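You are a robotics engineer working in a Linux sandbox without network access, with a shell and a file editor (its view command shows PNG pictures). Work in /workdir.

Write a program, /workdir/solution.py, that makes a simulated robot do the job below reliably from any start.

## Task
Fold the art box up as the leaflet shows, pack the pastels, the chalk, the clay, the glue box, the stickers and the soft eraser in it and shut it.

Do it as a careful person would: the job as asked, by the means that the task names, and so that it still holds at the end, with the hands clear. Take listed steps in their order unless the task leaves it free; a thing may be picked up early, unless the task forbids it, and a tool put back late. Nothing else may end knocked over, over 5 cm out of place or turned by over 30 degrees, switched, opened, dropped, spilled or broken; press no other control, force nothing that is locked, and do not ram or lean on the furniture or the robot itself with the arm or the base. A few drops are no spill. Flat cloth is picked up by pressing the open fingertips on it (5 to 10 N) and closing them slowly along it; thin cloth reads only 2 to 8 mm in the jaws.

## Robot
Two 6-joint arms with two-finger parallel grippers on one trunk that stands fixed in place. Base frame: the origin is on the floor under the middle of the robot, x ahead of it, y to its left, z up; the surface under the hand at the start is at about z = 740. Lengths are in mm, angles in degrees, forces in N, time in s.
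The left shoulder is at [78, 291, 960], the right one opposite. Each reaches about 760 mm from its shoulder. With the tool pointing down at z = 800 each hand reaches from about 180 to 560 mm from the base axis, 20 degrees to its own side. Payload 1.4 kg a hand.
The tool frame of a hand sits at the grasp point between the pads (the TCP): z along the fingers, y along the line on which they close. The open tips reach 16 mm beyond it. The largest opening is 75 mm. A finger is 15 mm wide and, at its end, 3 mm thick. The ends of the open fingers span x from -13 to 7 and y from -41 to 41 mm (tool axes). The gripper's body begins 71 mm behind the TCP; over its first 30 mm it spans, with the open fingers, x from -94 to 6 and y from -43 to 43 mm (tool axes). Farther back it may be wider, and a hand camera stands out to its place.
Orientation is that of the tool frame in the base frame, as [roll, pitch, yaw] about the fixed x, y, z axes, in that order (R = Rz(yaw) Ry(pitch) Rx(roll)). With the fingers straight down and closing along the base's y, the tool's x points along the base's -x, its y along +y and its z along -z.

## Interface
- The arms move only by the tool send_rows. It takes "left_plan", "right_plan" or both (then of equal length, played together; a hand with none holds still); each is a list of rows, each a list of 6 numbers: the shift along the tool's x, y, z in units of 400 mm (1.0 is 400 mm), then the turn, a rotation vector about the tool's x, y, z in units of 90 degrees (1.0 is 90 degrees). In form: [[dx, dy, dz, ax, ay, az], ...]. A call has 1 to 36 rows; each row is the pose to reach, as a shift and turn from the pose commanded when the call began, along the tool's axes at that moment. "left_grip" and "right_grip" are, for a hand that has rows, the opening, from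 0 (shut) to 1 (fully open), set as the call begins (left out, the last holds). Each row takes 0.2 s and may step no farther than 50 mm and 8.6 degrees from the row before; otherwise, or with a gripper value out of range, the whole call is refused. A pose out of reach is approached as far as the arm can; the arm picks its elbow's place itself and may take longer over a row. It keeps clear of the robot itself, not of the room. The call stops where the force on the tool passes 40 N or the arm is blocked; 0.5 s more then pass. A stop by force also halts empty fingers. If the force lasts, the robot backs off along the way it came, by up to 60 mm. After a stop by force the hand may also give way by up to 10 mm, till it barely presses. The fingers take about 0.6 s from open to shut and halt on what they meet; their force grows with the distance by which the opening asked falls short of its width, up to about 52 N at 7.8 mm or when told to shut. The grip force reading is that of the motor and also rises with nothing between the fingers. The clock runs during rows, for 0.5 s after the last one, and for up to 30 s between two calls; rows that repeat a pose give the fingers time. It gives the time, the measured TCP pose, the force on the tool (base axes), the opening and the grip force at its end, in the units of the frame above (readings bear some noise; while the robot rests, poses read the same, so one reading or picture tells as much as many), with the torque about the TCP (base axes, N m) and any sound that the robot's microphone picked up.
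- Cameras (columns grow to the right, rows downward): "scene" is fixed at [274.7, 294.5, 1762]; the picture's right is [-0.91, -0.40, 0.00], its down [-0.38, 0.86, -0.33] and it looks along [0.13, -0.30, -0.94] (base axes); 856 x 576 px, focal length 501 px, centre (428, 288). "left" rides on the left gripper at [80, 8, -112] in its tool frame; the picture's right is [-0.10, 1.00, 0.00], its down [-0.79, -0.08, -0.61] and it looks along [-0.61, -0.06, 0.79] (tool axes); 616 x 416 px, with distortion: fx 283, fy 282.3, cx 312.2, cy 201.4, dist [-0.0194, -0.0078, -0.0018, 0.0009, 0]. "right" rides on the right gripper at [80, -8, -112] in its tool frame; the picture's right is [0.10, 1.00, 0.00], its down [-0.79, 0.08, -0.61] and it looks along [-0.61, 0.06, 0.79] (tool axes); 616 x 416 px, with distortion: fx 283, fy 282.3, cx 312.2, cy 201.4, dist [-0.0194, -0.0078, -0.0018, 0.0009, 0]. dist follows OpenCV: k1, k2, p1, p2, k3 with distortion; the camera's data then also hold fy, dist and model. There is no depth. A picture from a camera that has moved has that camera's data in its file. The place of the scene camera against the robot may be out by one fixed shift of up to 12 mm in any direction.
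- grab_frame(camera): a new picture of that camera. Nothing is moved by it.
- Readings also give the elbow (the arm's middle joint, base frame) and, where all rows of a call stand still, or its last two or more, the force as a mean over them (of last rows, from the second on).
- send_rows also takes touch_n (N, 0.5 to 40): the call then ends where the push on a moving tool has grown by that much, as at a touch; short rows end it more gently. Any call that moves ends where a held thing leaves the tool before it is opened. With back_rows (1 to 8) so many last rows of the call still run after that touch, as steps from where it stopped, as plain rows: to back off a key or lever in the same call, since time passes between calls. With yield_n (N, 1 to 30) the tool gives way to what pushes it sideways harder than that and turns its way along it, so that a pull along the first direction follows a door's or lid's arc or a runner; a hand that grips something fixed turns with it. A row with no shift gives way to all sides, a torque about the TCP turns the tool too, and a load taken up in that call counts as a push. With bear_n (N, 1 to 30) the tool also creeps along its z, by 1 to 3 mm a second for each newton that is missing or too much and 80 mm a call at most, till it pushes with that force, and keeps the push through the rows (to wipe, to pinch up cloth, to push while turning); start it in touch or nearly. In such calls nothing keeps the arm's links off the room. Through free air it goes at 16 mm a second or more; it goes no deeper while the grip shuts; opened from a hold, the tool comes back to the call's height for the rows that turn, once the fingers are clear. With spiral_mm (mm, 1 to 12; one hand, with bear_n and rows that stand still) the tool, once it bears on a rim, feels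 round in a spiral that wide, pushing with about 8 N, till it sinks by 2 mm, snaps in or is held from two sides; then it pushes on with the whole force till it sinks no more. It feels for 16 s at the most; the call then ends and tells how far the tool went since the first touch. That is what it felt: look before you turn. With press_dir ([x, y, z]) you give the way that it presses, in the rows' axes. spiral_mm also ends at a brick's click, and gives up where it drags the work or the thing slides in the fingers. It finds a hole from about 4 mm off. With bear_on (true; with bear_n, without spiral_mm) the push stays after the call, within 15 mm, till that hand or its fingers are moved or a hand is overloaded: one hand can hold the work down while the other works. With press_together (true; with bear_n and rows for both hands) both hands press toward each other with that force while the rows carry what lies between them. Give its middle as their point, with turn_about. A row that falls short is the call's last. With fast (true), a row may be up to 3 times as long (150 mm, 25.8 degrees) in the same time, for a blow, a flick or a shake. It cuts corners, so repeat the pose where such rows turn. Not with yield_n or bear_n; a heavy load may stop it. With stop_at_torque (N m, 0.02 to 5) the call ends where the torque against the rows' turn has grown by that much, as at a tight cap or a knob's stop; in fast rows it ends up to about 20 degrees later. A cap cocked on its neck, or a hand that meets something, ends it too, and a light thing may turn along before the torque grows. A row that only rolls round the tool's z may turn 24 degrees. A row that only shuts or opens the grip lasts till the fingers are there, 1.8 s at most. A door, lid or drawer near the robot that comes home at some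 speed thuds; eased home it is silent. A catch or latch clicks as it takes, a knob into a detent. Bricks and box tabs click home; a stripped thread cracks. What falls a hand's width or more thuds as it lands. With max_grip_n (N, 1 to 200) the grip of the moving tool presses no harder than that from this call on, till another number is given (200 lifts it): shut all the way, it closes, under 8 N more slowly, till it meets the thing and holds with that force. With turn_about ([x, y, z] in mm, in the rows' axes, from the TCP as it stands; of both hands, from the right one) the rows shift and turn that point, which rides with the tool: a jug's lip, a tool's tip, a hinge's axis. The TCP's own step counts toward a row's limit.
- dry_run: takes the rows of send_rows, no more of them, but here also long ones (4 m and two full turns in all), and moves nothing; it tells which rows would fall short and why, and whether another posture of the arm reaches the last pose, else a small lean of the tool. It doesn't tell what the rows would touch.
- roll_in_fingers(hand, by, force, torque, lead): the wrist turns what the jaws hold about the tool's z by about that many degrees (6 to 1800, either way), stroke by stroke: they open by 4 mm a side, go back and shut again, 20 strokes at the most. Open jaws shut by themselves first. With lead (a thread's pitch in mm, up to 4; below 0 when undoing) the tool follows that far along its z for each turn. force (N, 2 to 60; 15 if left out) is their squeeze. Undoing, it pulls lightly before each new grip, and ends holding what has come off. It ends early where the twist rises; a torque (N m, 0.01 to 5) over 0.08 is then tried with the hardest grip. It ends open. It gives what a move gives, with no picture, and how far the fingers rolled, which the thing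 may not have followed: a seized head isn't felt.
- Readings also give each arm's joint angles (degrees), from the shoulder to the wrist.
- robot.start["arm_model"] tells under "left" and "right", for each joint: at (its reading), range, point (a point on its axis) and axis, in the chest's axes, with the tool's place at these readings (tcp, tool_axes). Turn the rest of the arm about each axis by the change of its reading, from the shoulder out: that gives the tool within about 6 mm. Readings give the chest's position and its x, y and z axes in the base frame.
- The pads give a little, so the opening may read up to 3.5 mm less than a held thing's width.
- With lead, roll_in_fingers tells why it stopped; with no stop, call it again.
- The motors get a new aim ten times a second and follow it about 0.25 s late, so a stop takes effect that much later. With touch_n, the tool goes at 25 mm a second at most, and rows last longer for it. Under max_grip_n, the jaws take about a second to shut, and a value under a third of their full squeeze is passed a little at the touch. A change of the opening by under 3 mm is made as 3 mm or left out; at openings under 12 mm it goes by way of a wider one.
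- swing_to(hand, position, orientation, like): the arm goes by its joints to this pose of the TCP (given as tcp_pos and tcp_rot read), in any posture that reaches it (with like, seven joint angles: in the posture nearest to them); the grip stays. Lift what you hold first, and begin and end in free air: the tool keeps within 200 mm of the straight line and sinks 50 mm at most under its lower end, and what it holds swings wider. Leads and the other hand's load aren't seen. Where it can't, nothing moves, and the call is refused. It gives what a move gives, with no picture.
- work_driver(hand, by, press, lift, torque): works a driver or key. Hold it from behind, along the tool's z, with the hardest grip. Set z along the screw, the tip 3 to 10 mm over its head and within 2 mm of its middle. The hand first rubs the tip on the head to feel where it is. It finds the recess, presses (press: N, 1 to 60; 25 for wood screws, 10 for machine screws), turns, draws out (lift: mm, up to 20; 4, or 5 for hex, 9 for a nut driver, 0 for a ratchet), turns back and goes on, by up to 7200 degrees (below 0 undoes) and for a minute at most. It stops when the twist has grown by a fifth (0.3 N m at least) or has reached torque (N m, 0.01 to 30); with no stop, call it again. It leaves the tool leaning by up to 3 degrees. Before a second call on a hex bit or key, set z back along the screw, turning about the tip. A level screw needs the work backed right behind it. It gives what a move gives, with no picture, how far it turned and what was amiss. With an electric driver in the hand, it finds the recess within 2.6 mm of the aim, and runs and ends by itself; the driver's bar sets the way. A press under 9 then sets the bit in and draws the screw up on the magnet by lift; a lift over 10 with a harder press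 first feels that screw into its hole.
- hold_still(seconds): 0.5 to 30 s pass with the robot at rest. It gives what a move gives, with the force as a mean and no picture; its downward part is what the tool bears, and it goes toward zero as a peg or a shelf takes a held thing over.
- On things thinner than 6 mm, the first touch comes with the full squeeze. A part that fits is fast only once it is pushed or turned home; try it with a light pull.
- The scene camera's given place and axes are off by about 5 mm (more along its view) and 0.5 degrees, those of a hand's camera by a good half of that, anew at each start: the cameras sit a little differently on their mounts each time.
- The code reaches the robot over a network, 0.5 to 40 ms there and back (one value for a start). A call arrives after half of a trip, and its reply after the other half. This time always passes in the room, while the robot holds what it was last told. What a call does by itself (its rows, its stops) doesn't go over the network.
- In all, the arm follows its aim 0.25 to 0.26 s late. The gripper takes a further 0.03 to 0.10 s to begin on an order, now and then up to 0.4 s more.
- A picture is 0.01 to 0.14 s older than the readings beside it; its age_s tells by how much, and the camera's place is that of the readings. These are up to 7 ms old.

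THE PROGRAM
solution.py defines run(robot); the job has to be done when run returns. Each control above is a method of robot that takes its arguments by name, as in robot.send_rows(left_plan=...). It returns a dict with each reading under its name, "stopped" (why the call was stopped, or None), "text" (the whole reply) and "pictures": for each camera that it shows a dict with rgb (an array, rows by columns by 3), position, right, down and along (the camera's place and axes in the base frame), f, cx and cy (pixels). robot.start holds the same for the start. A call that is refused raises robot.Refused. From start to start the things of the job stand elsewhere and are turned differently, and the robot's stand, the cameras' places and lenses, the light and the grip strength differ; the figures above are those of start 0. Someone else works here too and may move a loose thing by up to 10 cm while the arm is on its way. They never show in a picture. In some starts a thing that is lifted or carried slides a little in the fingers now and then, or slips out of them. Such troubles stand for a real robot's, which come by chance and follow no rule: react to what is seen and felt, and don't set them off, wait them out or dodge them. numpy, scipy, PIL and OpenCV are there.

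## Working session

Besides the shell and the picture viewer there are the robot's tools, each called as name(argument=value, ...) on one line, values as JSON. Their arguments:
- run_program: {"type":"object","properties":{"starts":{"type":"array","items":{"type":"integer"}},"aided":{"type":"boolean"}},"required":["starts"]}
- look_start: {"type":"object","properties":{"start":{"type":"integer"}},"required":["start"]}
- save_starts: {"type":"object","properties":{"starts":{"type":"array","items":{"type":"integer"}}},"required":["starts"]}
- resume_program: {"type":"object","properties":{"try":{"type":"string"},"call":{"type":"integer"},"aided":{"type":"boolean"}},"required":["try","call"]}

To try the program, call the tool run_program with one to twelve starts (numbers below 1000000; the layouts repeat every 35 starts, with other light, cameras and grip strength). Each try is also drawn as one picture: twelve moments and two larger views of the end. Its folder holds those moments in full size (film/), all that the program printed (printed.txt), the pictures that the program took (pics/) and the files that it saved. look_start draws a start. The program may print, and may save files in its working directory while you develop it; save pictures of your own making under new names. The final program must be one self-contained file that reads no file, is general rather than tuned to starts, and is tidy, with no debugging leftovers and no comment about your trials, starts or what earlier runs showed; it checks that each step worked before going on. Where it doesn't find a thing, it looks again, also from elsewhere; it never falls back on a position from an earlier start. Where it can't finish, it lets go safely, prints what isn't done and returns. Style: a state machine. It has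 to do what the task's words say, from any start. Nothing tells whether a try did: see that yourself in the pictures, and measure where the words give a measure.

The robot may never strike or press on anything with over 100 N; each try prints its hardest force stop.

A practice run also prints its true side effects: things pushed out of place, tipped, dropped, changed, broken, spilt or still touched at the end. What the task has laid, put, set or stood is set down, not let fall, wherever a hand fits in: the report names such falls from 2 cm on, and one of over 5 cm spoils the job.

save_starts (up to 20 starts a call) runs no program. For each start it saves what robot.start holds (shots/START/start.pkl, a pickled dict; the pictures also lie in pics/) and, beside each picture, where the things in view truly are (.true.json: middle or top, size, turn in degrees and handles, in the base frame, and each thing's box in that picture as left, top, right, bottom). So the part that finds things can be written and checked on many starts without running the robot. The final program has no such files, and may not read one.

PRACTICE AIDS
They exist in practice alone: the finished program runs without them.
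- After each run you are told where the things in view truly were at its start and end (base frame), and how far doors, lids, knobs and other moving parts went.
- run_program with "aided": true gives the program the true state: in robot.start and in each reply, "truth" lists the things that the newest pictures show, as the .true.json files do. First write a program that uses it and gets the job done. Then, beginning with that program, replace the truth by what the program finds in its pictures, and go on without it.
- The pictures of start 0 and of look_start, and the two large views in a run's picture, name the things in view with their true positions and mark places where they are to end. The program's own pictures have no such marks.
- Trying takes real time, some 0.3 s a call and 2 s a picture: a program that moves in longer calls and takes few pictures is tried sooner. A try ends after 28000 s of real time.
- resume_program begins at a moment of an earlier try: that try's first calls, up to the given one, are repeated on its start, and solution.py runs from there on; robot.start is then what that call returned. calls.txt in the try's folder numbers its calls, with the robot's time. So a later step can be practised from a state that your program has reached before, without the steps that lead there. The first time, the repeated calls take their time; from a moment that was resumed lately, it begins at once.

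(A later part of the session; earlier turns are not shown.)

```bash
cd /workdir; ls; wc -l src/*.py dev/*.py; cat src/j_work.py
```

```text
bak
dev
pics
runs
shots
solution.py
src
start0
   115 src/a_math.py
   123 src/b_arm.py
    92 src/c_box.py
   116 src/d_view.py
   216 src/e_track.py
   198 src/e_where.py
   225 src/f_body.py
   240 src/h_moves.py
   136 src/i_survey.py
   257 src/j_work.py
   217 src/k_job.py
    14 dev/all.py
    63 dev/base.py
    24 dev/c1.py
    13 dev/coll.py
   109 dev/core.py
    27 dev/e1.py
    20 dev/e2.py
    13 dev/e3.py
    31 dev/e4.py
    19 dev/e5.py
    15 dev/e6.py
    11 dev/e7.py
    27 dev/fake.py
    49 dev/geo.py
    68 dev/harness.py
   134 dev/harness2.py
   138 dev/job.py
     4 dev/lib.py
    20 dev/mk.py
    34 dev/mk2.py
    30 dev/mock.py
    73 dev/mot.py
    18 dev/ov.py
    18 dev/p1.py
    20 dev/q1.py
    15 dev/q2.py
    12 dev/q3.py
    23 dev/rec.py
     8 dev/shots.py
    13 dev/show.py
     9 dev/t1.py
    23 dev/t10.py
    10 dev/t11.py
     9 dev/t12.py
    24 dev/t13.py
     6 dev/t14.py
    46 dev/t15.py
    19 dev/t16.py
    29 dev/t2.py
    74 dev/t3.py
    43 dev/t4.py
    14 dev/t5.py
    15 dev/t6.py
    16 dev/t7.py
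    16 dev/t8.py
    13 dev/t9.py
    16 dev/top.py
    14 dev/top2.py
    23 dev/v1.py
    11 dev/v10.py
     5 dev/v11.py
    11 dev/v12.py
    12 dev/v13.py
     8 dev/v14.py
    10 dev/v2.py
     8 dev/v3.py
    14 dev/v4.py
    23 dev/v5.py
    15 dev/v6.py
    12 dev/v7.py
    11 dev/v8.py
    26 dev/v9.py
  3583 total


# ---------------------------------------------------------------- working on the box

class Worker(Lookout):
    """Plans and does the single moves on the box."""
    hold = None  # the right hand's pose in the box's frame while it holds the front wall
    pressing = False  # whether the left hand holds the floor down

    def follow(self, arm, path, opening=None, **options):
        """Moves through steps that are given in the box's frame."""
        self.go({arm: steps(path, self.box.floor)}, {} if opening is None else {arm: opening}, **options)

    def approach(self, arm, path, opening):
        self.travel(arm, self.box.floor @ steps(path)[0].pose, opening)

    def lift_off(self, arm, height=60):
        self.go({arm: [up(arm.pose, 5), up(arm.pose, height)]})

    def hold_down(self, arm, path, opening):
        self.approach(arm, path, opening)
        self.follow(arm, path[1], wait=1)
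        self.follow(arm, path[2:], stride=5, wait=1)

    def hook(self, arm, path):
        self.approach(arm, path, HOOK_OPENING)
        self.follow(arm, path[1], wait=1)
        self.follow(arm, path[2:4], stride=5, wait=1)
        self.follow(arm, path[4:6], stride=5, wait=1)
        self.follow(arm, path[6:], stride=8, turn=5)

    def hold_floor(self):
        if not self.pressing:
            self.hold_down(self.left, FLOOR_PRESS, 60)
            self.pressing = True

    def hold_front(self):
        if self.hold is None:
            self.approach(self.right, up(FRONT_HOLD, 55), 36)
            self.follow(self.right, FRONT_HOLD, wait=1)
            self.grip(self.right, 0, max_grip_n=200)
            self.rep('front', self.right)
            if not 5 < self.right.opening < 14:
                raise Trouble('the front wall is not in the jaws')
            self.hold = FRONT_HOLD
        if self.pressing:
            self.lift_off(self.left, 70)
            self.pressing = False

    def release_front(self):
        if self.hold is not None:
            self.grip(self.right, 30)
            self.lift_off(self.right, 55)
            self.hold = None

    def room_for(self, box):
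        """The least room round a box."""
        rim = rim_of(box)[::4]
        return min([block.room(rim, 0).min() for block in (Block(pose(TRUNK.mean(0)), TRUNK[1] - TRUNK[0]), *self.blocks.values())])

    def places(self):
        """Where the box could be put, each place with its worth: the nearer, the better."""
        here = self.box.floor
        grid = itertools.product(range(345, 496, 25), range(-155, 96, 25), range(-38, 46, 8)) if self.hold is not None else ()
        places = [T for T in itertools.starmap(on_table, grid) if self.table.depth(T[:3, 3]) > 70]
        return [(0, here)] + [(-3 - gap(here, T) @ [0.02, 0.1], T) for T in places]

    def best_way(self, arm, ways, places=None):
        """The best of some ways to do a step: (worth, place for the box, way), or None."""
        partner, options, best = self.other(arm), [], None
        costs, spots = map(np.array, zip(*places or self.places()))

        @functools.cache
        def free(k):
            return k == 0 or min(self.room_for(self.box.but(blend(self.box.floor, spots[k], part))) for part in (1, 0.7, 0.35)) > 12

        for way in ways:
            if self.hold is not None:
                way = way._replace(partner=[box.floor @ self.hold for box in way.states])
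            slack = arm.solve(spots[:, None] @ poses_of(way.path))[1].min(1)
            if way.partner:
                slack = np.minimum(slack, partner.solve(spots[:, None] @ np.array(way.partner))[1].min(1))
            options += [(way.worth + costs[k], min(slack[k], 12), k, way) for k in np.flatnonzero(slack > 2)]
        options = (option for option in sorted(options, key=lambda option: -option[0] - option[1]) if free(option[2]))
        for worth, margin, k, way in itertools.islice(options, 1500):
            least = max(2, best[0] - worth) if best else 2
            if best and margin <= least:
                break
            postures = arm.solve(spots[k] @ poses_of(way.path))[0]
            others = partner.solve(spots[k] @ np.array(way.partner))[0] if way.partner else [None] * len(postures)
            for box, q, opening, other in list(zip(way.states, postures, way.openings, others))[::-1]:
                box = box.but(spots[k] @ box.floor)
                margin = min(margin, self.room(arm, q, opening, box, other, PANELS))
                if other is not None and margin > least:
                    margin = min(margin, self.room(partner, other, 20, None, q, PANELS, PANELS))
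                if self.hold is not None and margin > least:
                    margin = min(margin, self.room_for(box))
                if margin <= least:
                    break
            else:
                best = worth + margin, spots[k], way
        return best

    def choose(self, arm, ways):
        """Chooses one of some ways to do a step and a place for the box, and takes the box there."""
        best = self.best_way(arm, ways)
        if best is None:
            raise Trouble(f'the {arm.name} hand cannot reach its work')
        worth, place, way = best
        self.log('plan', round(worth), *[(place[:2, 3].round(), round(yaw_of(place)))] * int(gap(place, self.box.floor).max() > 0.1))
        if gap(place, self.box.floor).max() > 0.1:
            self.present(place)
        return way

    def present(self, place):
        """Slides the box to a place by its front wall, its back raised off the table."""
        lift = 12 if self.box.angles['back'] < 15 else 3
        self.travel(self.left, pose([330, 380, 960], FRONT_GRIP))
        self.go({self.right: [floor @ self.hold for floor in (tilted(self.box.floor, lift), tilted(place, lift), place)]},
                turn=5, wait=1)
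        self.box = self.box.but(place)
        self.look(back=(-5, 60))

    def fold(self, arm, panel, ways):
        """Grips a panel, takes the box through the states of one of the ways, and lets go."""
        way = self.choose(arm, ways)
        grip = inv(way.states[1][panel]) @ way.path[1].pose
        states = [box.but(self.box.floor @ box.floor) for box in way.states[1:-1]]
        if gap(states[0].floor, self.box.floor)[1] > 5:
            self.go({self.right: states[0].floor @ self.hold}, turn=4, wait=1)
            self.box = self.box.but(states[0].floor)
            self.look(IN_HAND, back=(-20, 10))

        def both(states):
            paths = {arm: [box[panel] @ grip for box in states]}
            return paths if self.hold is None else {**paths, self.right: [box.floor @ self.hold for box in states]}

        entry = self.box[panel] @ grip
        self.travel(arm, entry @ pose([0, 0, -FOLD_ENTRY]), FOLD_OPENING)
        self.go({arm: entry}, wait=1)
        self.go(both(states[:1]), {arm: 0}, wait=3, max_grip_n=200)
        self.rep('grip', arm)
        self.go(both(states[1:13]), wait=1)
        self.rep('bent', arm)
        self.go(both(states[13:]), wait=1)
        self.box = states[-1]
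        self.grip(arm, 25, 3)
        self.go({arm: arm.goal @ pose([0, 0, -FOLD_ENTRY])})

    def sweep(self, arm, way):
        self.approach(arm, way.path, way.openings[0])
        self.follow(arm, way.path[1], wait=1)
        for opening, stage in itertools.groupby(zip(way.openings[2:], way.path[2:]), key=lambda pair: pair[0]):
            self.follow(arm, [step for _, step in stage], opening, stride=10, wait=0 if opening else 2, max_grip_n=200)
            self.rep(f'swept {opening}', arm)


# ---------------------------------------------------------------- moving things

GRIP_FORCE, OVER_WALLS = 12, 62


class Mover(Worker):
    """Picks things up and sets them down."""

    def plan_move(self, name, targets):
        """The best arm, grasp and target (worth, pose) for moving a thing; None if there is none."""
        block, best = self.blocks[name], (-np.inf, None)
        choices, (worths, goals) = grasps(block.size), map(np.array, zip(*targets))
        for arm in (self.left, self.right):
            def margins(poses, openings, height):
                parked = self.other(arm).solve(REST[self.other(arm).side])[0]
                return np.min([self.margin(arm, up(poses, h), openings, other=parked, touching=['floor'], skip=[name])
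                               for h in (0, height / 2, height)] + [np.full(len(poses), 8)], 0)

            picks = margins(block.pose @ np.array([g.pose for g in choices]), [min(g.width + 26, 75) for g in choices], 40)
            for grasp, margin in sorted(zip(choices, picks), key=lambda pair: -pair[0].worth - pair[1]):
                if margin > 2 and grasp.worth + margin + worths.max() + 8 > best[0]:
                    puts = margins(goals @ grasp.held, grasp.width + 8, OVER_WALLS)
                    scores = np.where(puts > 0, grasp.worth + margin + worths + puts, -np.inf)
                    best = max(best, (scores.max(), (arm, grasp, goals[scores.argmax()])), key=lambda pair: pair[0])
        return best[1]

    def hover(self, arm, T, opening):
        """Goes to where the hand's camera sees what lies at a grasp, and takes pictures."""
        poses = np.array([T @ pose([0, 0, -back]) for back in range(120, 39, -20)])
        self.travel(arm, poses[np.argmax(np.minimum(self.margin(arm, poses, opening), 8))], opening)
        return [self.see(arm.camera), self.see(self.scene)]

    def settle(self, arm, T):
        """Goes to a pose close by and takes out what the arm's friction leaves it short by."""
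        self.go({arm: T}, stride=10, wait=1)
        miss = (T[:3, 3] - arm.pose[:3, 3]) * [1, 1, 0]
        if np.linalg.norm(miss) > 1.5:
            self.go({arm: pose(miss) @ T}, wait=1)

    def pick(self, name, targets):
        """Picks a thing up, and gives the arm, the grasp and the target; None if there is no way to."""
        for _ in range(4):
            plan, before = self.plan_move(name, targets), self.blocks[name]
            if plan is None:
                return None
            arm, grasp, _ = plan
            self.rest(self.other(arm))
            self.find_again(name, self.hover(arm, before.pose @ grasp.pose, 75))
            block = self.blocks[name] = self.blocks[name].aligned(before)
            self.log('  pick', name, arm.side, round(grasp.worth), gap(block.pose, before.pose))
            if block.size != before.size or (gap(block.pose, before.pose) > [8, 8]).any():
                continue
            T = block.pose @ grasp.pose
            self.travel(arm, up(T, 32), min(grasp.width + 26, 75))
            self.settle(arm, T)
            self.rep('at ' + name, arm)
            if arm.pose[2, 3] < T[2, 3] + 7:
                self.grip(arm, 0, 6, max_grip_n=GRIP_FORCE)
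            self.go({arm: [up(T, 15), up(T, 40)]}, stride=10)
            self.rep('lifted', arm)
            if abs(arm.opening - grasp.width + 1.5) < 5:
                arm.load = Block(inv(grasp.held), self.blocks.pop(name).size)
                return plan
            self.go({arm: T}, stride=10)
            self.grip(arm, 75)
            self.lift_off(arm, 40)
        raise Trouble(f'the {name} does not stay in the hand')

    def move_thing(self, name, targets):
        """Takes a thing to one of the targets and looks where it lies; False if there is no way to."""
        plan = self.pick(name, targets)
        if plan is None:
            return False
        arm, grasp, target = plan
        T, size = target @ grasp.held, arm.load.size
        self.travel(arm, up(T, OVER_WALLS))
        self.settle(arm, up(T, 12))
        self.go({arm: Step(pose((T[:3, 3] - arm.pose[:3, 3]) * [0.5, 0.5, 0]) @ T, (0, 0, -2))}, stride=4, wait=1)
        self.rep('put', arm)
        self.grip(arm, grasp.width + 8)
        arm.load, self.blocks[name] = None, Block(target, size)
        self.go({arm: [up(T, 20), up(T, OVER_WALLS)]}, stride=12)
        self.find_again(name, self.hover(arm, T, 75), target[2, 3] - size[2] / 2 - TABLE)
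        self.log('  put', name, gap(self.blocks[name].aligned(Block(target, size)).pose, target))
        return True

    def free_spots(self, name, boxes):
        """The best places (worth, pose) on the table for a thing, clear of the other things and of the box in these states."""
        block = self.blocks[name]
        radius = np.hypot(*block.size[:2]) / 2
        spots = np.array(list(itertools.product(range(250, 541, 20), range(-500, 521, 20), [TABLE + block.size[2] / 2])))
        room = np.min([other.room(spots, radius + 25 * (key == 'table')) for key, other in self.blocks.items() if key != name]
                      + [box.room(spots, radius + 10) for box in boxes] + [self.table.depth(spots) - radius + 20], 0)
        worth = np.minimum(room, 40) / 4 - np.linalg.norm(spots - block.pose[:3, 3], axis=1) / 60
        return [(worth[k], pose(spots[k], Rz(yaw))) for k in np.argsort(-worth)[:40] if room[k] > 20 for yaw in range(0, 360, 90)]

    def park(self, name, boxes):
        spots = self.free_spots(name, boxes)
        if not spots or not self.move_thing(name, spots):
            raise Trouble(f'the {name} cannot be moved to a better place')
```

```bash
cd /workdir; cat src/k_job.py
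```

```text
# ---------------------------------------------------------------- the job

Plan = namedtuple('Plan', 'carrier press grip place along')

# what each thing is to lie on, and where that is in the box (x, y, yaw)
PACKING = {'pastels': (-30, 32, 0), 'chalk': 'pastels', 'clay': (-33, -42, 0), 'glue box': (54, 0, 90),
           'stickers': 'glue box', 'soft eraser': 'clay'}


class Job(Mover):
    """The job as a state machine: each state is a method that gives the name of the next."""
    first = "survey"

    def work_places(self, along):
        """The places for making the tray, with the front wall hooked there: (worth, place, things in the way, along)."""
        table, choices = self.table, tray_ways(along)
        places = np.array([on_table(*p) for p in itertools.product(range(370, 491, 15), range(-236, 101, 16), range(-50, 1, 5))])
        slack = self.left.solve(places @ FLOOR_PRESS[0].pose)[1] + 2
        for ways in choices:
            places, slack = places[slack > 2], slack[slack > 2]
            slack = np.minimum(slack, np.max([self.right.solve(places[:, None] @ poses_of(way.path))[1].min(1) for way in ways], 0))
        hand = self.right.kin.hand(HOOK_OPENING)
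        swept = np.vstack([np.c_[app(T, hand[:, :3]), hand[:, 3]] for ways in choices[:4] for T in poses_of(ways[0].path)])
        low, rim = swept[swept[:, 2] - swept[:, 3] < 30], rim_of(placed(self.box))[::3]
        for place, worth in zip(places[slack > 2], np.minimum(slack[slack > 2], 7)):
            dragged = np.vstack([app(blend(self.box.floor, place, part), rim) for part in (0.25, 0.5, 0.75, 1)])
            room = min(table.room(dragged[-len(rim):], -10).min(),
                       table.depth(app(place, [(-10, -87, 0), (-10, 87, 0), (along - 20, -215, 0)])).min())
            overhang = max(-table.depth(app(place, [(-101, -87, 0), (-101, 87, 0)])).min(), 0)
            rooms = {name: min(self.blocks[name].room(dragged, 0).min(), self.blocks[name].room(app(place, low[:, :3]), low[:, 3]).min() + 8)
                     for name in THINGS}
            crowded = [name for name in rooms if rooms[name] < 14]
            if room > 12:
                room = min([room, 30] + [rooms[name] for name in rooms if name not in crowded])
                worth += room / 6 - overhang / 10 - along / 30 - gap(place, self.box.floor) @ [0.005, 0.02] - 6 * len(crowded)
                yield worth, place, crowded, along

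    def plan_work(self):
        """Chooses which hand takes the blank up and where the tray is to be made, and clears that place."""
        hooks = [(self.best_way(self.other(arm), far_press_ways(arm.kin.sign)), arm) for arm in (self.left, self.right)]
        hooks = sorted([(*found, arm) for found, arm in hooks if found], key=lambda hook: -hook[0])
        places = sorted((option for along in FRONT_HOOKS for option in self.work_places(along)), key=lambda option: -option[0])
        for (worth, place, crowded, along), (_, _, way, arm) in itertools.product(places, hooks):
            grip = pinch(24, 80 * arm.kin.sign - app(way.path[-1].pose, TIP)[1], 28 * arm.kin.sign, arm.kin.sign)
            cleared = copy.copy(self)
            cleared.blocks = {name: block for name, block in self.blocks.items() if name not in crowded}
            if (cleared.margin(arm, carry_path(grip, self.box.floor, place), 20, skip=PANELS).min() > 3
                    and all(cleared.best_way(self.right, ways, [(0, place)]) for ways in tray_ways(along)[::-1])):
                self.plan = Plan(arm, way.path, grip, place, along)
                self.log('work', round(worth, 1), place[:2, 3], round(yaw_of(place)), crowded, along, arm.side, [round(h[0]) for h in hooks])
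                for name in crowded:
                    swept = [blend(self.box.floor, place, part) for part in np.linspace(0, 1, 5)] + [place @ pose([0, -70, 0])]
                    self.park(name, [self.box.but(floor) for floor in swept])
                for arm in (self.left, self.right):
                    self.rest(arm)
                return 'hook_side'
        raise Trouble(f'there is no room to fold the box {len(hooks)} {len(places)}')

    def hook_side(self):
        arm, holder = self.plan.carrier, self.other(self.plan.carrier)
        self.look()
        self.hold_down(holder, self.plan.press, 0)
        self.hook(arm, side_hook_path(-app(self.plan.grip, TIP)[1], arm.kin.sign))
        self.go({arm: arm.pose @ pose([0, 18 * arm.kin.sign, 0])}, {arm: 0}, stride=5, wait=4, max_grip_n=200)
        self.rep('side', arm)
        if arm.opening < 1:
            raise Trouble('the near side is not in the jaws')
        grip = inv(self.box.floor) @ arm.pose
        self.follow(arm, [turned_up(grip, turn) for turn in (7, 14, 21, 27)], wait=1)
        self.follow(arm, [turned_up(grip, turn) for turn in (21, 14, 9)])
        self.lift_off(holder, 30)
        self.box = self.box.but(self.box.floor @ about_far(30), far=22, near=25)
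        self.rest(holder)
        self.box = self.box.but(self.box.floor @ about_far(-30))
        return 'carry_blank'

    def carry_blank(self):
        arm, path = self.plan.carrier, carry_path(self.plan.grip, self.box.floor, self.plan.place @ pose([-9, 0, 0]))
        self.go({arm: path[0]})
        self.go({arm: path[1:6]}, turn=5, wait=1)
        self.go({arm: path[6:9]}, wait=1)
        self.go({arm: path[9:-1]}, wait=1)
        self.grip(arm, 30, 4)
        self.box = self.box.but(self.plan.place, near=60, far=18)
        self.go({arm: path[-1]})
        self.approach(self.left, FLOOR_PRESS, 60)
        self.inspect(self.right, 2.5 * ON_TABLE, near=(30, 90), far=(0, 40))
        return 'raise_sides'

    def raise_sides(self):
        self.hold_floor()
        side = next((side for side in ('far', 'near') if self.box.angles[side] < 80), None)
        if side is None:
            return 'front_ears'
        way, back = side_push_paths(self.box, side)
        self.approach(self.right, way, 40)
        self.follow(self.right, way[1], wait=1)
        self.follow(self.right, way[2:], stride=8, wait=2)
        self.follow(self.right, back, stride=8)
        self.box = self.box.but(**{side: 89, side + '_front_ear': -38, side + '_back_ear': -38})
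        self.inspect(self.right, **{side: (20, 110), side + '_front_ear': (-60, 10)})
        return 'raise_sides'

    def front_ears(self):
        self.hold_floor()
        ear = next((ear for ear in ('far_front_ear', 'near_front_ear') if self.box.angles[ear] < 72), None)
        if ear is None:
            return 'raise_front'
        self.fold(self.right, ear, ear_ways(self.box, ear))
        self.inspect(self.right, **{ear: (-40, 120)})
        return 'front_ears'

    def raise_front(self):
        self.hold_floor()
        path = front_hook_path(self.plan.along)
        self.hook(self.right, path)
        self.follow(self.right, [pose(shift) @ path[-1].pose for shift in ([0, -25, 0], [0, -50, 40])], stride=10)
        self.box = self.box.but(front=44)
        self.inspect(self.right, front=(0, 80), top=(0, 40))
        return 'roll_front' if self.box.angles['front'] > 25 else 'raise_front'

    def roll_front(self):
        self.hold_floor()
        right, paths = self.right, roll_paths(self.box)
        self.approach(right, paths[0][0], 60)
        self.follow(right, paths[0][0][1])
        self.follow(right, paths[0][0][2:], stride=10)
        for path, opening in paths[1:]:
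            self.follow(right, path, opening, stride=8)
        return 'lock_front'

    def lock_front(self):
        right = self.right
        self.heard = ''
        for _ in range(3):
            self.follow(right, [clamp_step(29, -13, 3, -78), clamp_step(29, -5, 3, -81)], 0, turn=2, wait=2, max_grip_n=200)
            self.rep('shut', right)
            self.follow(right, clamp_step(29, 0), 0, turn=3, wait=4, max_grip_n=6)
            self.rep('light', right)
            self.follow(right, clamp_step(36, 0, 14), stride=5, wait=2)
            self.rep('slid', right)
            self.follow(right, clamp_step(36, -8, 12), turn=3, wait=1)
            self.rep('rock', right)
            if 'click' in self.heard:
                break
        self.follow(right, clamp_step(38), turn=3)
        self.box = self.box.but(front=90, top=85, inner=95, near=90, far=90, near_front_ear=90, far_front_ear=90)
        self.grip(right, 30, max_grip_n=200)
        self.follow(right, up(clamp_step(38).pose, 70))
        self.inspect(right, front=(40, 95))
        if self.box.angles['front'] < 80:
            raise Trouble('the front wall does not stay up')
        return 'back_ears'

    def back_ears(self):
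        self.hold_front()
        ear = next((ear for ear in ('near_back_ear', 'far_back_ear') if self.box.angles[ear] < 75), None)
        if ear is None:
            return 'raise_lid'
        self.sweep(self.left, self.choose(self.left, sweep_ways(self.box, ear)))
        self.box = self.box.but(**{ear: 92})
        self.inspect(self.left, **{ear: (-40, 120)})
        return 'back_ears'

    def raise_lid(self):
        self.hold_front()
        box = placed(self.box).but(back=0)
        courses = [(-abs(flap) / 10, course(box.but(tilted(box.floor, 14), back=-3), dict(back=92, flap=flap), dict(back=30, flap=0), box.floor))
                   for flap in (0, -10, 10)]
        self.fold(self.left, 'flap', [fold_way('flap', grip, *c) for grip in FLAP_GRIPS for c in courses])
        self.inspect(self.left, back=(0, 60), lid=(-15, 15), flap=(-20, 20))
        return 'fold_wings' if self.box.angles['back'] > 15 else 'raise_lid'

    def fold_wings(self):
        self.hold_front()
        wing = next((wing for wing in ('near_wing', 'far_wing') if self.box.angles[wing] < 74), None)
        if wing is None:
            return 'fold_flap'
        box, way = placed(self.box), 1 if wing == 'far_wing' else -1
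        grips = [pinch(36, 48 * way, slant * way, camera) for slant in (45, 60, 80) for camera in (1, -1)]
        courses = [(min(end - 151, 0) / 5 - abs(last - 40) / 10, course(box, {'back': last, wing: end}, {'back': 30, wing: end / 2 + 7}))
                   for last in (25, 47, 70) for end in (151, 110, 90) if end > 2 * box.angles[wing] + 10 or end > 150]
        self.fold(self.left, wing, [fold_way(wing, grip, *c) for grip in grips for c in courses])
        self.inspect(self.left, back=(5, 60), **{wing: (0, 110)})
        return 'fold_wings'

    def fold_flap(self):
        self.hold_front()
        courses = [((end - 150) / 3 + last / 10, course(placed(self.box), dict(back=last, flap=end), dict(back=30, flap=end / 2 + 6)))
                   for end in (150, 140, 130, 120) for last in (10, 20, 35)]
        self.fold(self.left, 'flap', [fold_way('flap', grip, *c) for grip in FLAP_GRIPS for c in courses])
        self.inspect(self.left, back=(5, 60), flap=(0, 110))
        return 'pack' if self.box.angles['flap'] > 55 else 'fold_flap'

    def slots(self, name):
        """The places (worth, pose) in the box for a thing."""
        slot, height = PACKING[name], self.blocks[name].size[2] / 2
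        if slot in self.blocks:
            base = self.blocks[slot].pose @ pose([0, 0, self.blocks[slot].size[2] / 2])
        else:
            base = self.box.floor @ pose([*slot[:2], CARD / 2], Rz(slot[2]))
        return [(0, base @ pose([0, 0, height], Rz(yaw))) for yaw in range(0, 360, 90 if name == 'stickers' else 180)]

    def packed(self, name):
        corners = app(inv(self.box.floor), self.blocks[name].corners())
        return (np.abs(corners) < [96, 80, 49]).all()

    def pack(self):
        self.release_front()
        name = next((name for name in PACKING if not self.packed(name)), None)
        if name is None:
            return 'shut_lid'
        if not self.move_thing(name, self.slots(name)):
            self.park(name, [self.box])
        return 'pack'
```

```bash
cd /workdir; cat src/h_moves.py src/i_survey.py
```

```text
# ---------------------------------------------------------------- the hands' paths, in the box's frame

FRONT_GRIP = aim(DOWN, [-1, 0, 0])
FRONT_HOLD = tip_at([0, -83.2, 18], FRONT_GRIP)
REST = {'left': pose([330, 300, 960], FRONT_GRIP), 'right': pose([330, -300, 960], FRONT_GRIP)}


def placed(box):
    """The same box in its own frame."""
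    return box.but(np.eye(4))


# One way to do something: at each step of its path the box's state, the jaws' opening and the other hand's pose.
Way = namedtuple('Way', 'worth states path openings partner', defaults=[None])


def poses_of(path):
    return np.array([step.pose for step in path])


def hand_down(heading=0, pitch=0, roll=0, spin=0):
    """Fingers down with the camera looking along heading; pitch tips them ahead and roll to the left."""
    return Rz(heading) @ Ry(-pitch) @ Rx(roll) @ Rz(spin) @ FRONT_GRIP


def press_path(x, y, R, force):
    """The fingertips come down on the card and hold it on the table."""
    T = tip_at([x, y, CARD / 2], R)
    return [Step(up(T, 40)), Step(up(T, 8)), Step(T), Step(T, (0, 0, -force))]


HOOK_OPENING = 40
# lift of the card, lean, roll and heading of the hand, push along the card and across it, advance under the card
HOOK_SIDE = ((4, 8, -4, 8, 4.5, 0.5, 0), (4, 8, 25, 8, 4.5, 0.5, 0), (7, 18, 25, -3, 4.5, 0.7, 0),
             (15, 22, 25, -3, 4, 1, 3), (22, 35, 28, 0, 2, 1.5, 10), (25, 42, 28, 0, 0, 1.5, 28))
HOOK_FRONT = ((7, 8, -4, 8, 7, 1.5, 0), (7, 8, 25, 8, 7, 1.5, 0), (11, 18, 25, -3, 7, 2, 0), (22, 25, 20, -3, 5, 3, 5),
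              (40, 30, 10, 0, 2, 3, 14), (65, 20, 0, 0, 0, 3, 18), (92, 0, 0, 0, 0, 3, 20))


def hook_path(edge, reach, stages, hand):
    """One fingertip comes down beside an edge that lies on the table, bears on it, lifts it and slips under it.

    The frame edge lies on the table with x into the card, which turns about a crease that is reach away.
    """
    corner = (-7.3, hand * HOOK_OPENING / 2, TIP[2])

    def at(lift, lean, roll, heading, push, across, advance, height=0):
        R = Rz(-heading * hand) @ Ry(-lean) @ Rx(roll * hand) @ aim(DOWN, [0, -hand, 0])
        radius = reach - advance
        T = tip_at([reach - radius * cos(lift), 0, radius * sin(lift) + height], R, corner)
        return Step(T, Ry(lift) @ [push, 0, across], corner).moved(edge)

    flat = (0, 8, -4, 8)
    return [at(*flat, 0, 0, -10, 35), at(*flat, 0, 0, -8, 10), at(*flat, 0, 0, -8), at(*flat, 0, -3, -8),
            at(*flat, 0, -3, 0), at(*flat, stages[0][4], -3, 0)] + [at(*stage) for stage in stages]


def side_hook_path(along, hand):
    return hook_path(pose([-154.3, along, -CARD / 2]), 255.8, HOOK_SIDE, hand)


def front_hook_path(along):
    return hook_path(pose([along, -196.6, -CARD / 2], Rz(90)), 110, HOOK_FRONT, -1)


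def about_far(angle):
    """The motion that turns the blank up about the far side's crease."""
    return about([101.5, 0, 0], Ry(angle))


def turned_up(grip, angle):
    """The hand that holds the near side, with the blank turned up farther by an angle; the hand turns less."""
    return tip_at(app(about_far(angle) @ grip, TIP), Ry(angle / 3) @ grip[:3, :3])


def far_press_ways(hand):
    """The ways to hold the far side down while the other hand (1 the right, -1 the left) turns the blank up."""
    states, ways = [Box(about_far(angle), {'far': angle}) for angle in (0, 0, 25, 47)], []
    for y in (65, 75, 110, 130):
        hook = [step.pose for step in side_hook_path(hand * (y - 80), hand)]
        hook = [hook[0], hook[7], hook[-1], turned_up(hook[-1] @ pose([0, 18 * hand, 0]), 27)]
        for pitch, heading, spin in itertools.product((30, 38, 46, 54), (-85, -65, -45, -25), range(-75, 76, 25)):
            path = press_path(126, hand * y, hand_down(hand * heading, pitch, 0, spin), 18)
            ways.append(Way(-pitch / 6 - abs(spin) / 30 - (y - 65) / 10, states, path, [0] * 4, hook))
    return ways


def carry_path(grip, start, end):
    """The hand, with this grip on the near side, drags the blank between two places and folds that side."""
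    stages = [(0, 75, 45), (0.25, 79, 41), (0.5, 83, 37), (0.75, 87, 33), (1, 90, 30), (1, 90, -2)]
    stages += [(1, angle, -3) for angle in (100, 110, 120)] + [(1, angle, -1) for angle in (105, 90, 75, 64)]
    path = [up(Box(blend(start, end, part), {'near': angle})['near'] @ grip, height) for part, angle, height in stages]
    return path + [path[-1] @ pose([0, 0, -50])]


def side_push_paths(box, side):
    """One finger raises a side by its edge, then pushes it far over so that it springs back upright."""
    box, out = placed(box), 1 if side == 'far' else -1
    start, opening = box.angles[side], 40

    def turned(angle):
        return (box.but(**{side: angle})[side] @ pinch(0, 0, -28 * out, -out))[:3, :3]

    finger = opening / 2 * np.sign(turned(90)[0, 1] * out)

    def by_edge(angle, turn, height, clear=0, force=0):
        R, edge = turned(turn), app(box.but(**{side: angle})[side], [52.8, -20 * out, 0])
        point = (-3, finger, TIP[2] + (edge[2] + CARD / 2 - height) / R[2, 2])
        return Step(tip_at(edge + [clear * out, 0, 0], R, point), (-force * sin(turn) * out, 0, force * cos(turn)), point)

    def by_face(angle, force=0, u=42, n=-CARD / 2):
        face, point = box.but(**{side: angle})[side], (5, finger, TIP[2])
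        return Step(tip_at(app(face, [u, -15 * out, n]), turned(90), point), face[:3, 2] * force, point)

    if start < 40:
        begin = by_edge(start, 80, 6, 10)
        way = [Step(up(begin.pose, 70)), begin, by_edge(start, 80, 5, 0, 2), by_edge(35, 80, 10, 0, 6),
               by_edge(50, 80, 17, 0, 8), by_edge(70, 85, 24, 0, 7), by_edge(88, 90, 32, 0, 6), by_face(100, 6, 34),
               by_face(112, 6, 34), by_face(95, 2, 34), by_edge(75, 90, 34), by_edge(58, 90, 34, 6)]
        start = 58
    else:
        begin = by_edge(start, 90, 34, 12)
        way = [Step(up(begin.pose, 45)), begin]
    way += [by_edge(min(start, 80), 90, 36), by_edge(80, 90, 42, 0, 1.5)]
    way += [by_face(*stage) for stage in ((92, 2.5), (105, 4), (120, 5.5), (135, 6.5), (145, 11), (155, 17), (165, 21))]
    back = [by_face(*stage) for stage in ((150, 8), (135, 3), (120, 2), (105, 1), (92, 0))]
    return way, back + [by_face(84, n=-5), Step(up(by_face(84, n=-8).pose, 45))]


def roll_paths(box):
    """The inner finger rolls the inner wall over the ears; each path comes with the opening of the jaws."""
    box = placed(box)

    def at(front, roll, lean, opening, force=0, u=40, shift=(0, 0, 0)):
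        wall, point = box.but(front=front, top=roll / 2, inner=roll / 2)['inner'], (-3, opening / 2 + 1.5, TIP[2])
        return Step(tip_at(app(wall, [u, 0, -3]) + shift, Rx(lean) @ FRONT_GRIP, point), wall[:3, 2] * force, point)

    start = box.angles['front']
    way = [at(start, 0, 30, 60, shift=(0, -32, 40)), at(start, 0, 30, 60, shift=(0, -30, -4)), at(start, 0, 30, 60)]
    way += [at(front, 0, 30, 60, force) for front, force in ((60, 1.5), (75, 2), (90, 3)) if front > start]
    way += [at(90, roll, lean, 60, 7) for roll, lean in ((15, 30), (30, 28), (45, 26), (60, 22), (75, 18), (90, 14), (105, 8))]
    return [(way, 60)] + [([at(90, roll, lean, w, 7)], w) for roll, lean, w in ((120, 0, 56), (135, -8, 50), (150, -14, 42))]


def clamp_step(depth, lean=0, force=0, y=-83.2):
    """The jaws that deep over the doubled front wall, leaning about its top."""
    point = (0, 0, TIP[2] - depth)
    return Step(tip_at([0, y, 53], Rx(lean) @ FRONT_GRIP, point), (0, 0, -force), point)


FOLD_OPENING, FOLD_ENTRY = 44, 45
FLAP_GRIPS = [pinch(32, v, slant, camera) for v, slant in ((-50, -40), (0, -20), (0, 0), (0, 20), (50, 40)) for camera in (1, -1)]


def course(box, farthest, rest, floor=None):
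    """The states of the box on its way to the farthest angles, and on to those at which it is let go."""
    def toward(first, angles, part):
        return first.but(**{name: first.angles[name] * (1 - part) + angle * part for name, angle in angles.items()})

    states = [toward(box, farthest, part) for part in np.linspace(0, 1, 13)]
    if floor is not None:
        states = [state.but(blend(box.floor, floor, min(k / 6, 1))) for k, state in enumerate(states)]
    return states + [toward(states[-1], rest, part) for part in np.linspace(0, 1, 6)[1:]]


def tilted(floor, angle):
    """The floor, turned up about its front edge."""
    return floor @ about([0, -88, -CARD / 2], Rx(angle))


def fold_way(panel, grip, worth, states):
    """The hand slips over a panel and follows it through the states."""
    path, clear = [box[panel] @ grip for box in states], pose([0, 0, -FOLD_ENTRY])
    return Way(worth, states[:1] + states + states[-1:], steps([path[0] @ clear] + path + [path[-1] @ clear]),
               [FOLD_OPENING] * 2 + [3] * (len(states) - 1) + [25])


def ear_ways(box, ear, ends=(158, 152, 100, 85, 70)):
    """The ways to twist an ear in: all at once, or only part of the way."""
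    box, upward = placed(box), np.sign(box[ear][2, 1])
    now = box.angles[ear]
    return [fold_way(ear, pinch(43, 7 * upward, slant * upward, camera), (end - 158) / 2 - lead / 4,
                     course(box.but(**{ear: now + lead}), {ear: end}, {ear: end / 2 + 6}))
            for slant in (78, 90, 105) for camera in (1, -1) for lead in (0, 10) for end in ends if end > now + 45]


FLOOR_PRESS = press_path(0, 78, aim([0.2, -0.7, -1], [0, 1, 0]), 20)
def sweep_way(box, ear, lean, camera):
    """One finger sweeps an ear round into the box, and the jaws press it flat on its side wall."""
    box = placed(box)
    side, end = np.sign(box[ear][:2, 3])
    R = aim([0, -sin(lean) * end, -cos(lean)], [0, camera * end, 0])
    start = min(box.angles[ear], 20)
    stages = [(start, 24, 62)] + [(angle, 11, 62) for angle in np.linspace(start, 135, 9)]
    path = []
    for angle, clear, opening in stages:
        frame, point = box.but(**{ear: angle})[ear], (-7, np.sign(-side * R[0, 1]) * (opening / 2 + 5), TIP[2] - 18)
        push = 0.5 + max(angle, 0) / 150 if clear < 20 else 0
        path.append(Step(tip_at([*app(frame, [35, 0, -clear])[:2], 46], R, point), frame[:3, 2] * push, point))
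    shut = tip_at([side * 100, end * 47, 28], R)
    angles, _, openings = zip(stages[0], *stages, (178, 0, 0), (90, 0, 40))
    return Way(lean * camera / 30, [box.but(**{ear: angle}) for angle in angles],
               [Step(up(path[0].pose, 55))] + path + [Step(shut), Step(up(shut, 60))], openings)


def sweep_ways(box, ear):
    return [sweep_way(box, ear, lean, camera) for lean in (0, 15, 30) for camera in (1, -1)]


FRONT_HOOKS = (0, 30, 60)


@functools.cache
def tray_ways(along):
    """What the right hand has to do to make the tray, while the left holds it: for each step, the ways of which it needs one."""
    flat = Box(np.eye(4))
    tray = flat.but(near=89, far=89, front=44)
    paths = [sum(side_push_paths(flat.but(far=20), 'far'), []), sum(side_push_paths(flat.but(near=62), 'near'), []),
             sum([path for path, _ in roll_paths(tray)], []) + [clamp_step(29, -13), clamp_step(36)], front_hook_path(along)]
    choices = [[Way(0, [flat] * len(path), path, [HOOK_OPENING] * len(path))] for path in paths]
    for ear in ('far_front_ear', 'near_front_ear'):
        choices += [ear_ways(tray.but(front=0, **{ear: now}), ear, [end]) for now, end in ((-38, 70), (45, 152))]
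    return [[way._replace(partner=[FLOOR_PRESS[-1].pose] * len(way.path)) for way in ways] for ways in choices]


Grasp = namedtuple('Grasp', 'worth pose held width')  # the hand in the thing's frame as it comes, and as it holds it


def grasps(size):
    """The ways to grip a lying thing from above."""
    found = []
    for turn, pitch, roll in itertools.product((0, 90, 180, 270), (0, -12, 12, -24, 24, -34, 34, -43, 43), (0, -7, 7, -14, 14)):
        width = size[1 - turn // 90 % 2]
        if width < 62 and width * abs(sin(roll)) < size[2] - 7:
            point = 0, 0, 3 + 7 * abs(sin(pitch)) + width / 2 * abs(sin(roll)) - size[2] / 2
            worth = -abs(pitch) / 5 - abs(roll) / 2 - (width - size[1]) / 8
            found.append(Grasp(worth, tip_at(point, hand_down(turn, pitch, roll)), tip_at(point, hand_down(turn, pitch)), width))
    return found


# ---------------------------------------------------------------- looking round

# where the left hand stands to look round (x, y, heading, pitch); the right one stands opposite, but not as far out
STATIONS = ((330, 230, -55, 5), (350, 300, -5, 15), (340, 310, 40, 5), (260, 470, 15, 0), (320, 310, -10, -15))
MORE_STATIONS = ((430, 330, 25, 10), (440, 200, -20, 5), (280, 320, 70, -10), (400, 330, -40, -10))


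class Lookout(Body):
    """Finds the box, the things and the table, and keeps track of them."""
    table = None

    def rest(self, arm):
        """Takes an arm out of the way, to its own side."""
        if gap(arm.goal, REST[arm.side]).max() > 1:
            self.travel(arm, REST[arm.side])

    def look_round(self, stations):
        """Pictures of the whole table, from both hands and from the scene camera."""
        views = []
        for x, y, heading, pitch in stations:
            for arm in (self.left, self.right):
                out, turn = (y, heading) if arm.name == 'left' or y < 400 else (330, 0)
                station = pose([x, -out * arm.kin.sign, 965], hand_down(-turn * arm.kin.sign, pitch))
                if self.margin(arm, [station], 75)[0] > 0:
                    self.travel(arm, station, 75)
            views += [self.see(self.left.camera), self.see(self.right.camera)]
            views += [self.see(self.scene)] if abs(heading) > 5 else []
        return views

    def look_at_blank(self, arm, count=5):
        """Pictures of the blank's corners from postures that differ as much as they can."""
        random = np.random.default_rng(0)
        corners = [app(self.box.floor, [x, y, 0]) for x in (-110, 110) for y in (-120, 120)]
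        poses = np.array([tip_at(corners[k % 4], hand_down(*random.uniform([-100, -30, -30], [100, 30, 30])),
                                 (-20, 0, random.uniform(130, 220))) for k in range(600)])
        poses = poses[self.margin(arm, poses, 75, touching=()) > 20]
        postures, chosen = arm.solve(poses)[0], []
        spacing = np.linalg.norm(postures - postures.mean(0), axis=1)
        for _ in range(min(count, len(poses))):
            chosen.append(spacing.argmax())
            spacing = np.linalg.norm(postures[:, None] - postures[chosen], axis=-1).min(1)
        views = []
        while chosen:
            chosen.sort(key=lambda k: -np.linalg.norm(postures[k] - arm.q))
            self.travel(arm, poses[chosen.pop()])
            views.append(self.see(arm.camera))
        self.rest(arm)
        return views

    def look(self, doubt=ON_TABLE, earlier=(), **ranges):
        """Brings the box up to date from all three cameras, and gives the share of its edges that were seen."""
        if doubt is not IN_HAND:
            self.box = self.box.but(on_table(*self.box.floor[:2, 3], yaw_of(self.box.floor)))
        self.views = [self.see(camera) for camera in (self.scene, self.left.camera, self.right.camera)] + list(earlier)
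        self.box = track(self.box, self.views, ranges, doubt).box
        found, count = support(self.box, self.views)
        return found / max(count, 1)

    def vantage(self, arm, ranges, shun):
        """A pose, unlike those in shun, from which the hand's camera sees these panels wherever they are in their ranges."""
        states = [self.box] + [self.box.but(**{name: ends[k] for name, ends in ranges.items()}) for k in (0, 1)]
        middle = np.mean([box.corners(name).mean(0) for box in states for name in ranges], 0)
        random = np.random.default_rng(len(shun))
        poses = np.array([tip_at(middle, hand_down(*random.uniform([-130, -25, -25], [130, 30, 25])),
                                 random.uniform([-20, -40, 90], [30, 40, 210])) for _ in range(300)])
        poses = poses[self.margin(arm, poses, 75, touching=()) > 15][:60]
        partner, view = self.other(arm), copy.copy(arm.camera.latest)
        centres, radii = partner.kin.balls(partner.q, partner.opening)

        def worth(T):
            view.pose, shares = T @ arm.camera.seat, []
            for box in states:
                edges = visible_edges(box, view, np.isin(NAMES, list(ranges)))
                rays, balls = edges.points - view.pose[:3, 3], centres - view.pose[:3, 3]
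                along = np.clip(rays @ balls.T / (rays ** 2).sum(1, keepdims=True), 0, 1)
                clear = (np.linalg.norm(along[..., None] * rays[:, None] - balls, axis=-1) > radii + 12).all(1)
                shares += [np.sqrt((clear & (edges.panel == NAMES.index(name))).sum() / (RIM_PANEL == NAMES.index(name)).sum())
                           for name in ranges]
            alike = sum(np.exp(-np.linalg.norm(view.pose[:3, 3] - other.pose[:3, 3]) / 80) for other in shun)
            return np.mean(shares) + min(shares) - alike - gap(T, arm.pose) @ [0.0005, 0.002]

        return max(poses, key=worth, default=arm.pose)

    def inspect(self, arm, doubt=ON_TABLE, **ranges):
        """Measures some creases with the help of a free hand, from one place after another till they are seen well."""
        earlier, expected = [], self.box.angles
        for _ in range(3):
            self.box = self.box.but(**expected)
            self.travel(arm, self.vantage(arm, ranges, earlier), 75)
            self.look(doubt, earlier, **ranges)
            earlier.append(arm.camera.latest)
            evidence = [support(self.box, self.views, np.isin(NAMES, name)) for name in ranges]
            self.log('  evidence', np.round(evidence).tolist())
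            if all(found > max(0.5 * count, 8) for found, count in evidence):
                return

    def find_again(self, name, views, level=0):
        """Brings a thing up to date: from these pictures if it is near where it was, else by looking all round."""
        near = np.linalg.norm(GRID - self.blocks[name].pose[:2, 3], axis=-1) < 150 if name in self.blocks else False
        block = find_thing(name, views, near, level)
        for stations in (STATIONS, MORE_STATIONS):
            if block is None:
                views = views + self.look_round(stations)
                block = find_thing(name, views)
        if block is None:
            raise Trouble(f'the {name} is not to be seen')
        self.blocks[name] = block

    def survey(self):
        for arm in (self.left, self.right):
            self.anchor(arm)
        views = self.look_round(STATIONS)
        self.record(views)
        blank = find_blank(views)
        if blank is None:
            views += self.look_round(MORE_STATIONS)
            blank = find_blank(views)
        if blank is None:
            raise Trouble('the flat box is not to be seen')
        if blank.floor[1, 1] < 0 and self.mirror == 1:
            self.reset(-1)
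            return 'survey'
        self.box, self.blocks['table'] = blank, Table(views, blank, [])
        views += self.look_at_blank(self.right) + self.look_at_blank(self.left)
        self.box = calibrate(blank, views, 2)[0]
        self.record(views)
        for stations in ((), MORE_STATIONS):
            if any(name not in self.blocks for name in THINGS):
                views += self.look_round(stations)
                found = {name: find_thing(name, views, ~footprint(self.box)) for name in THINGS}
                self.blocks.update({name: block for name, block in found.items() if block})
        self.table = self.blocks['table'] = Table(views, self.box, [self.blocks[name] for name in THINGS if name in self.blocks])
        self.record(views)
        return 'plan_work'
```

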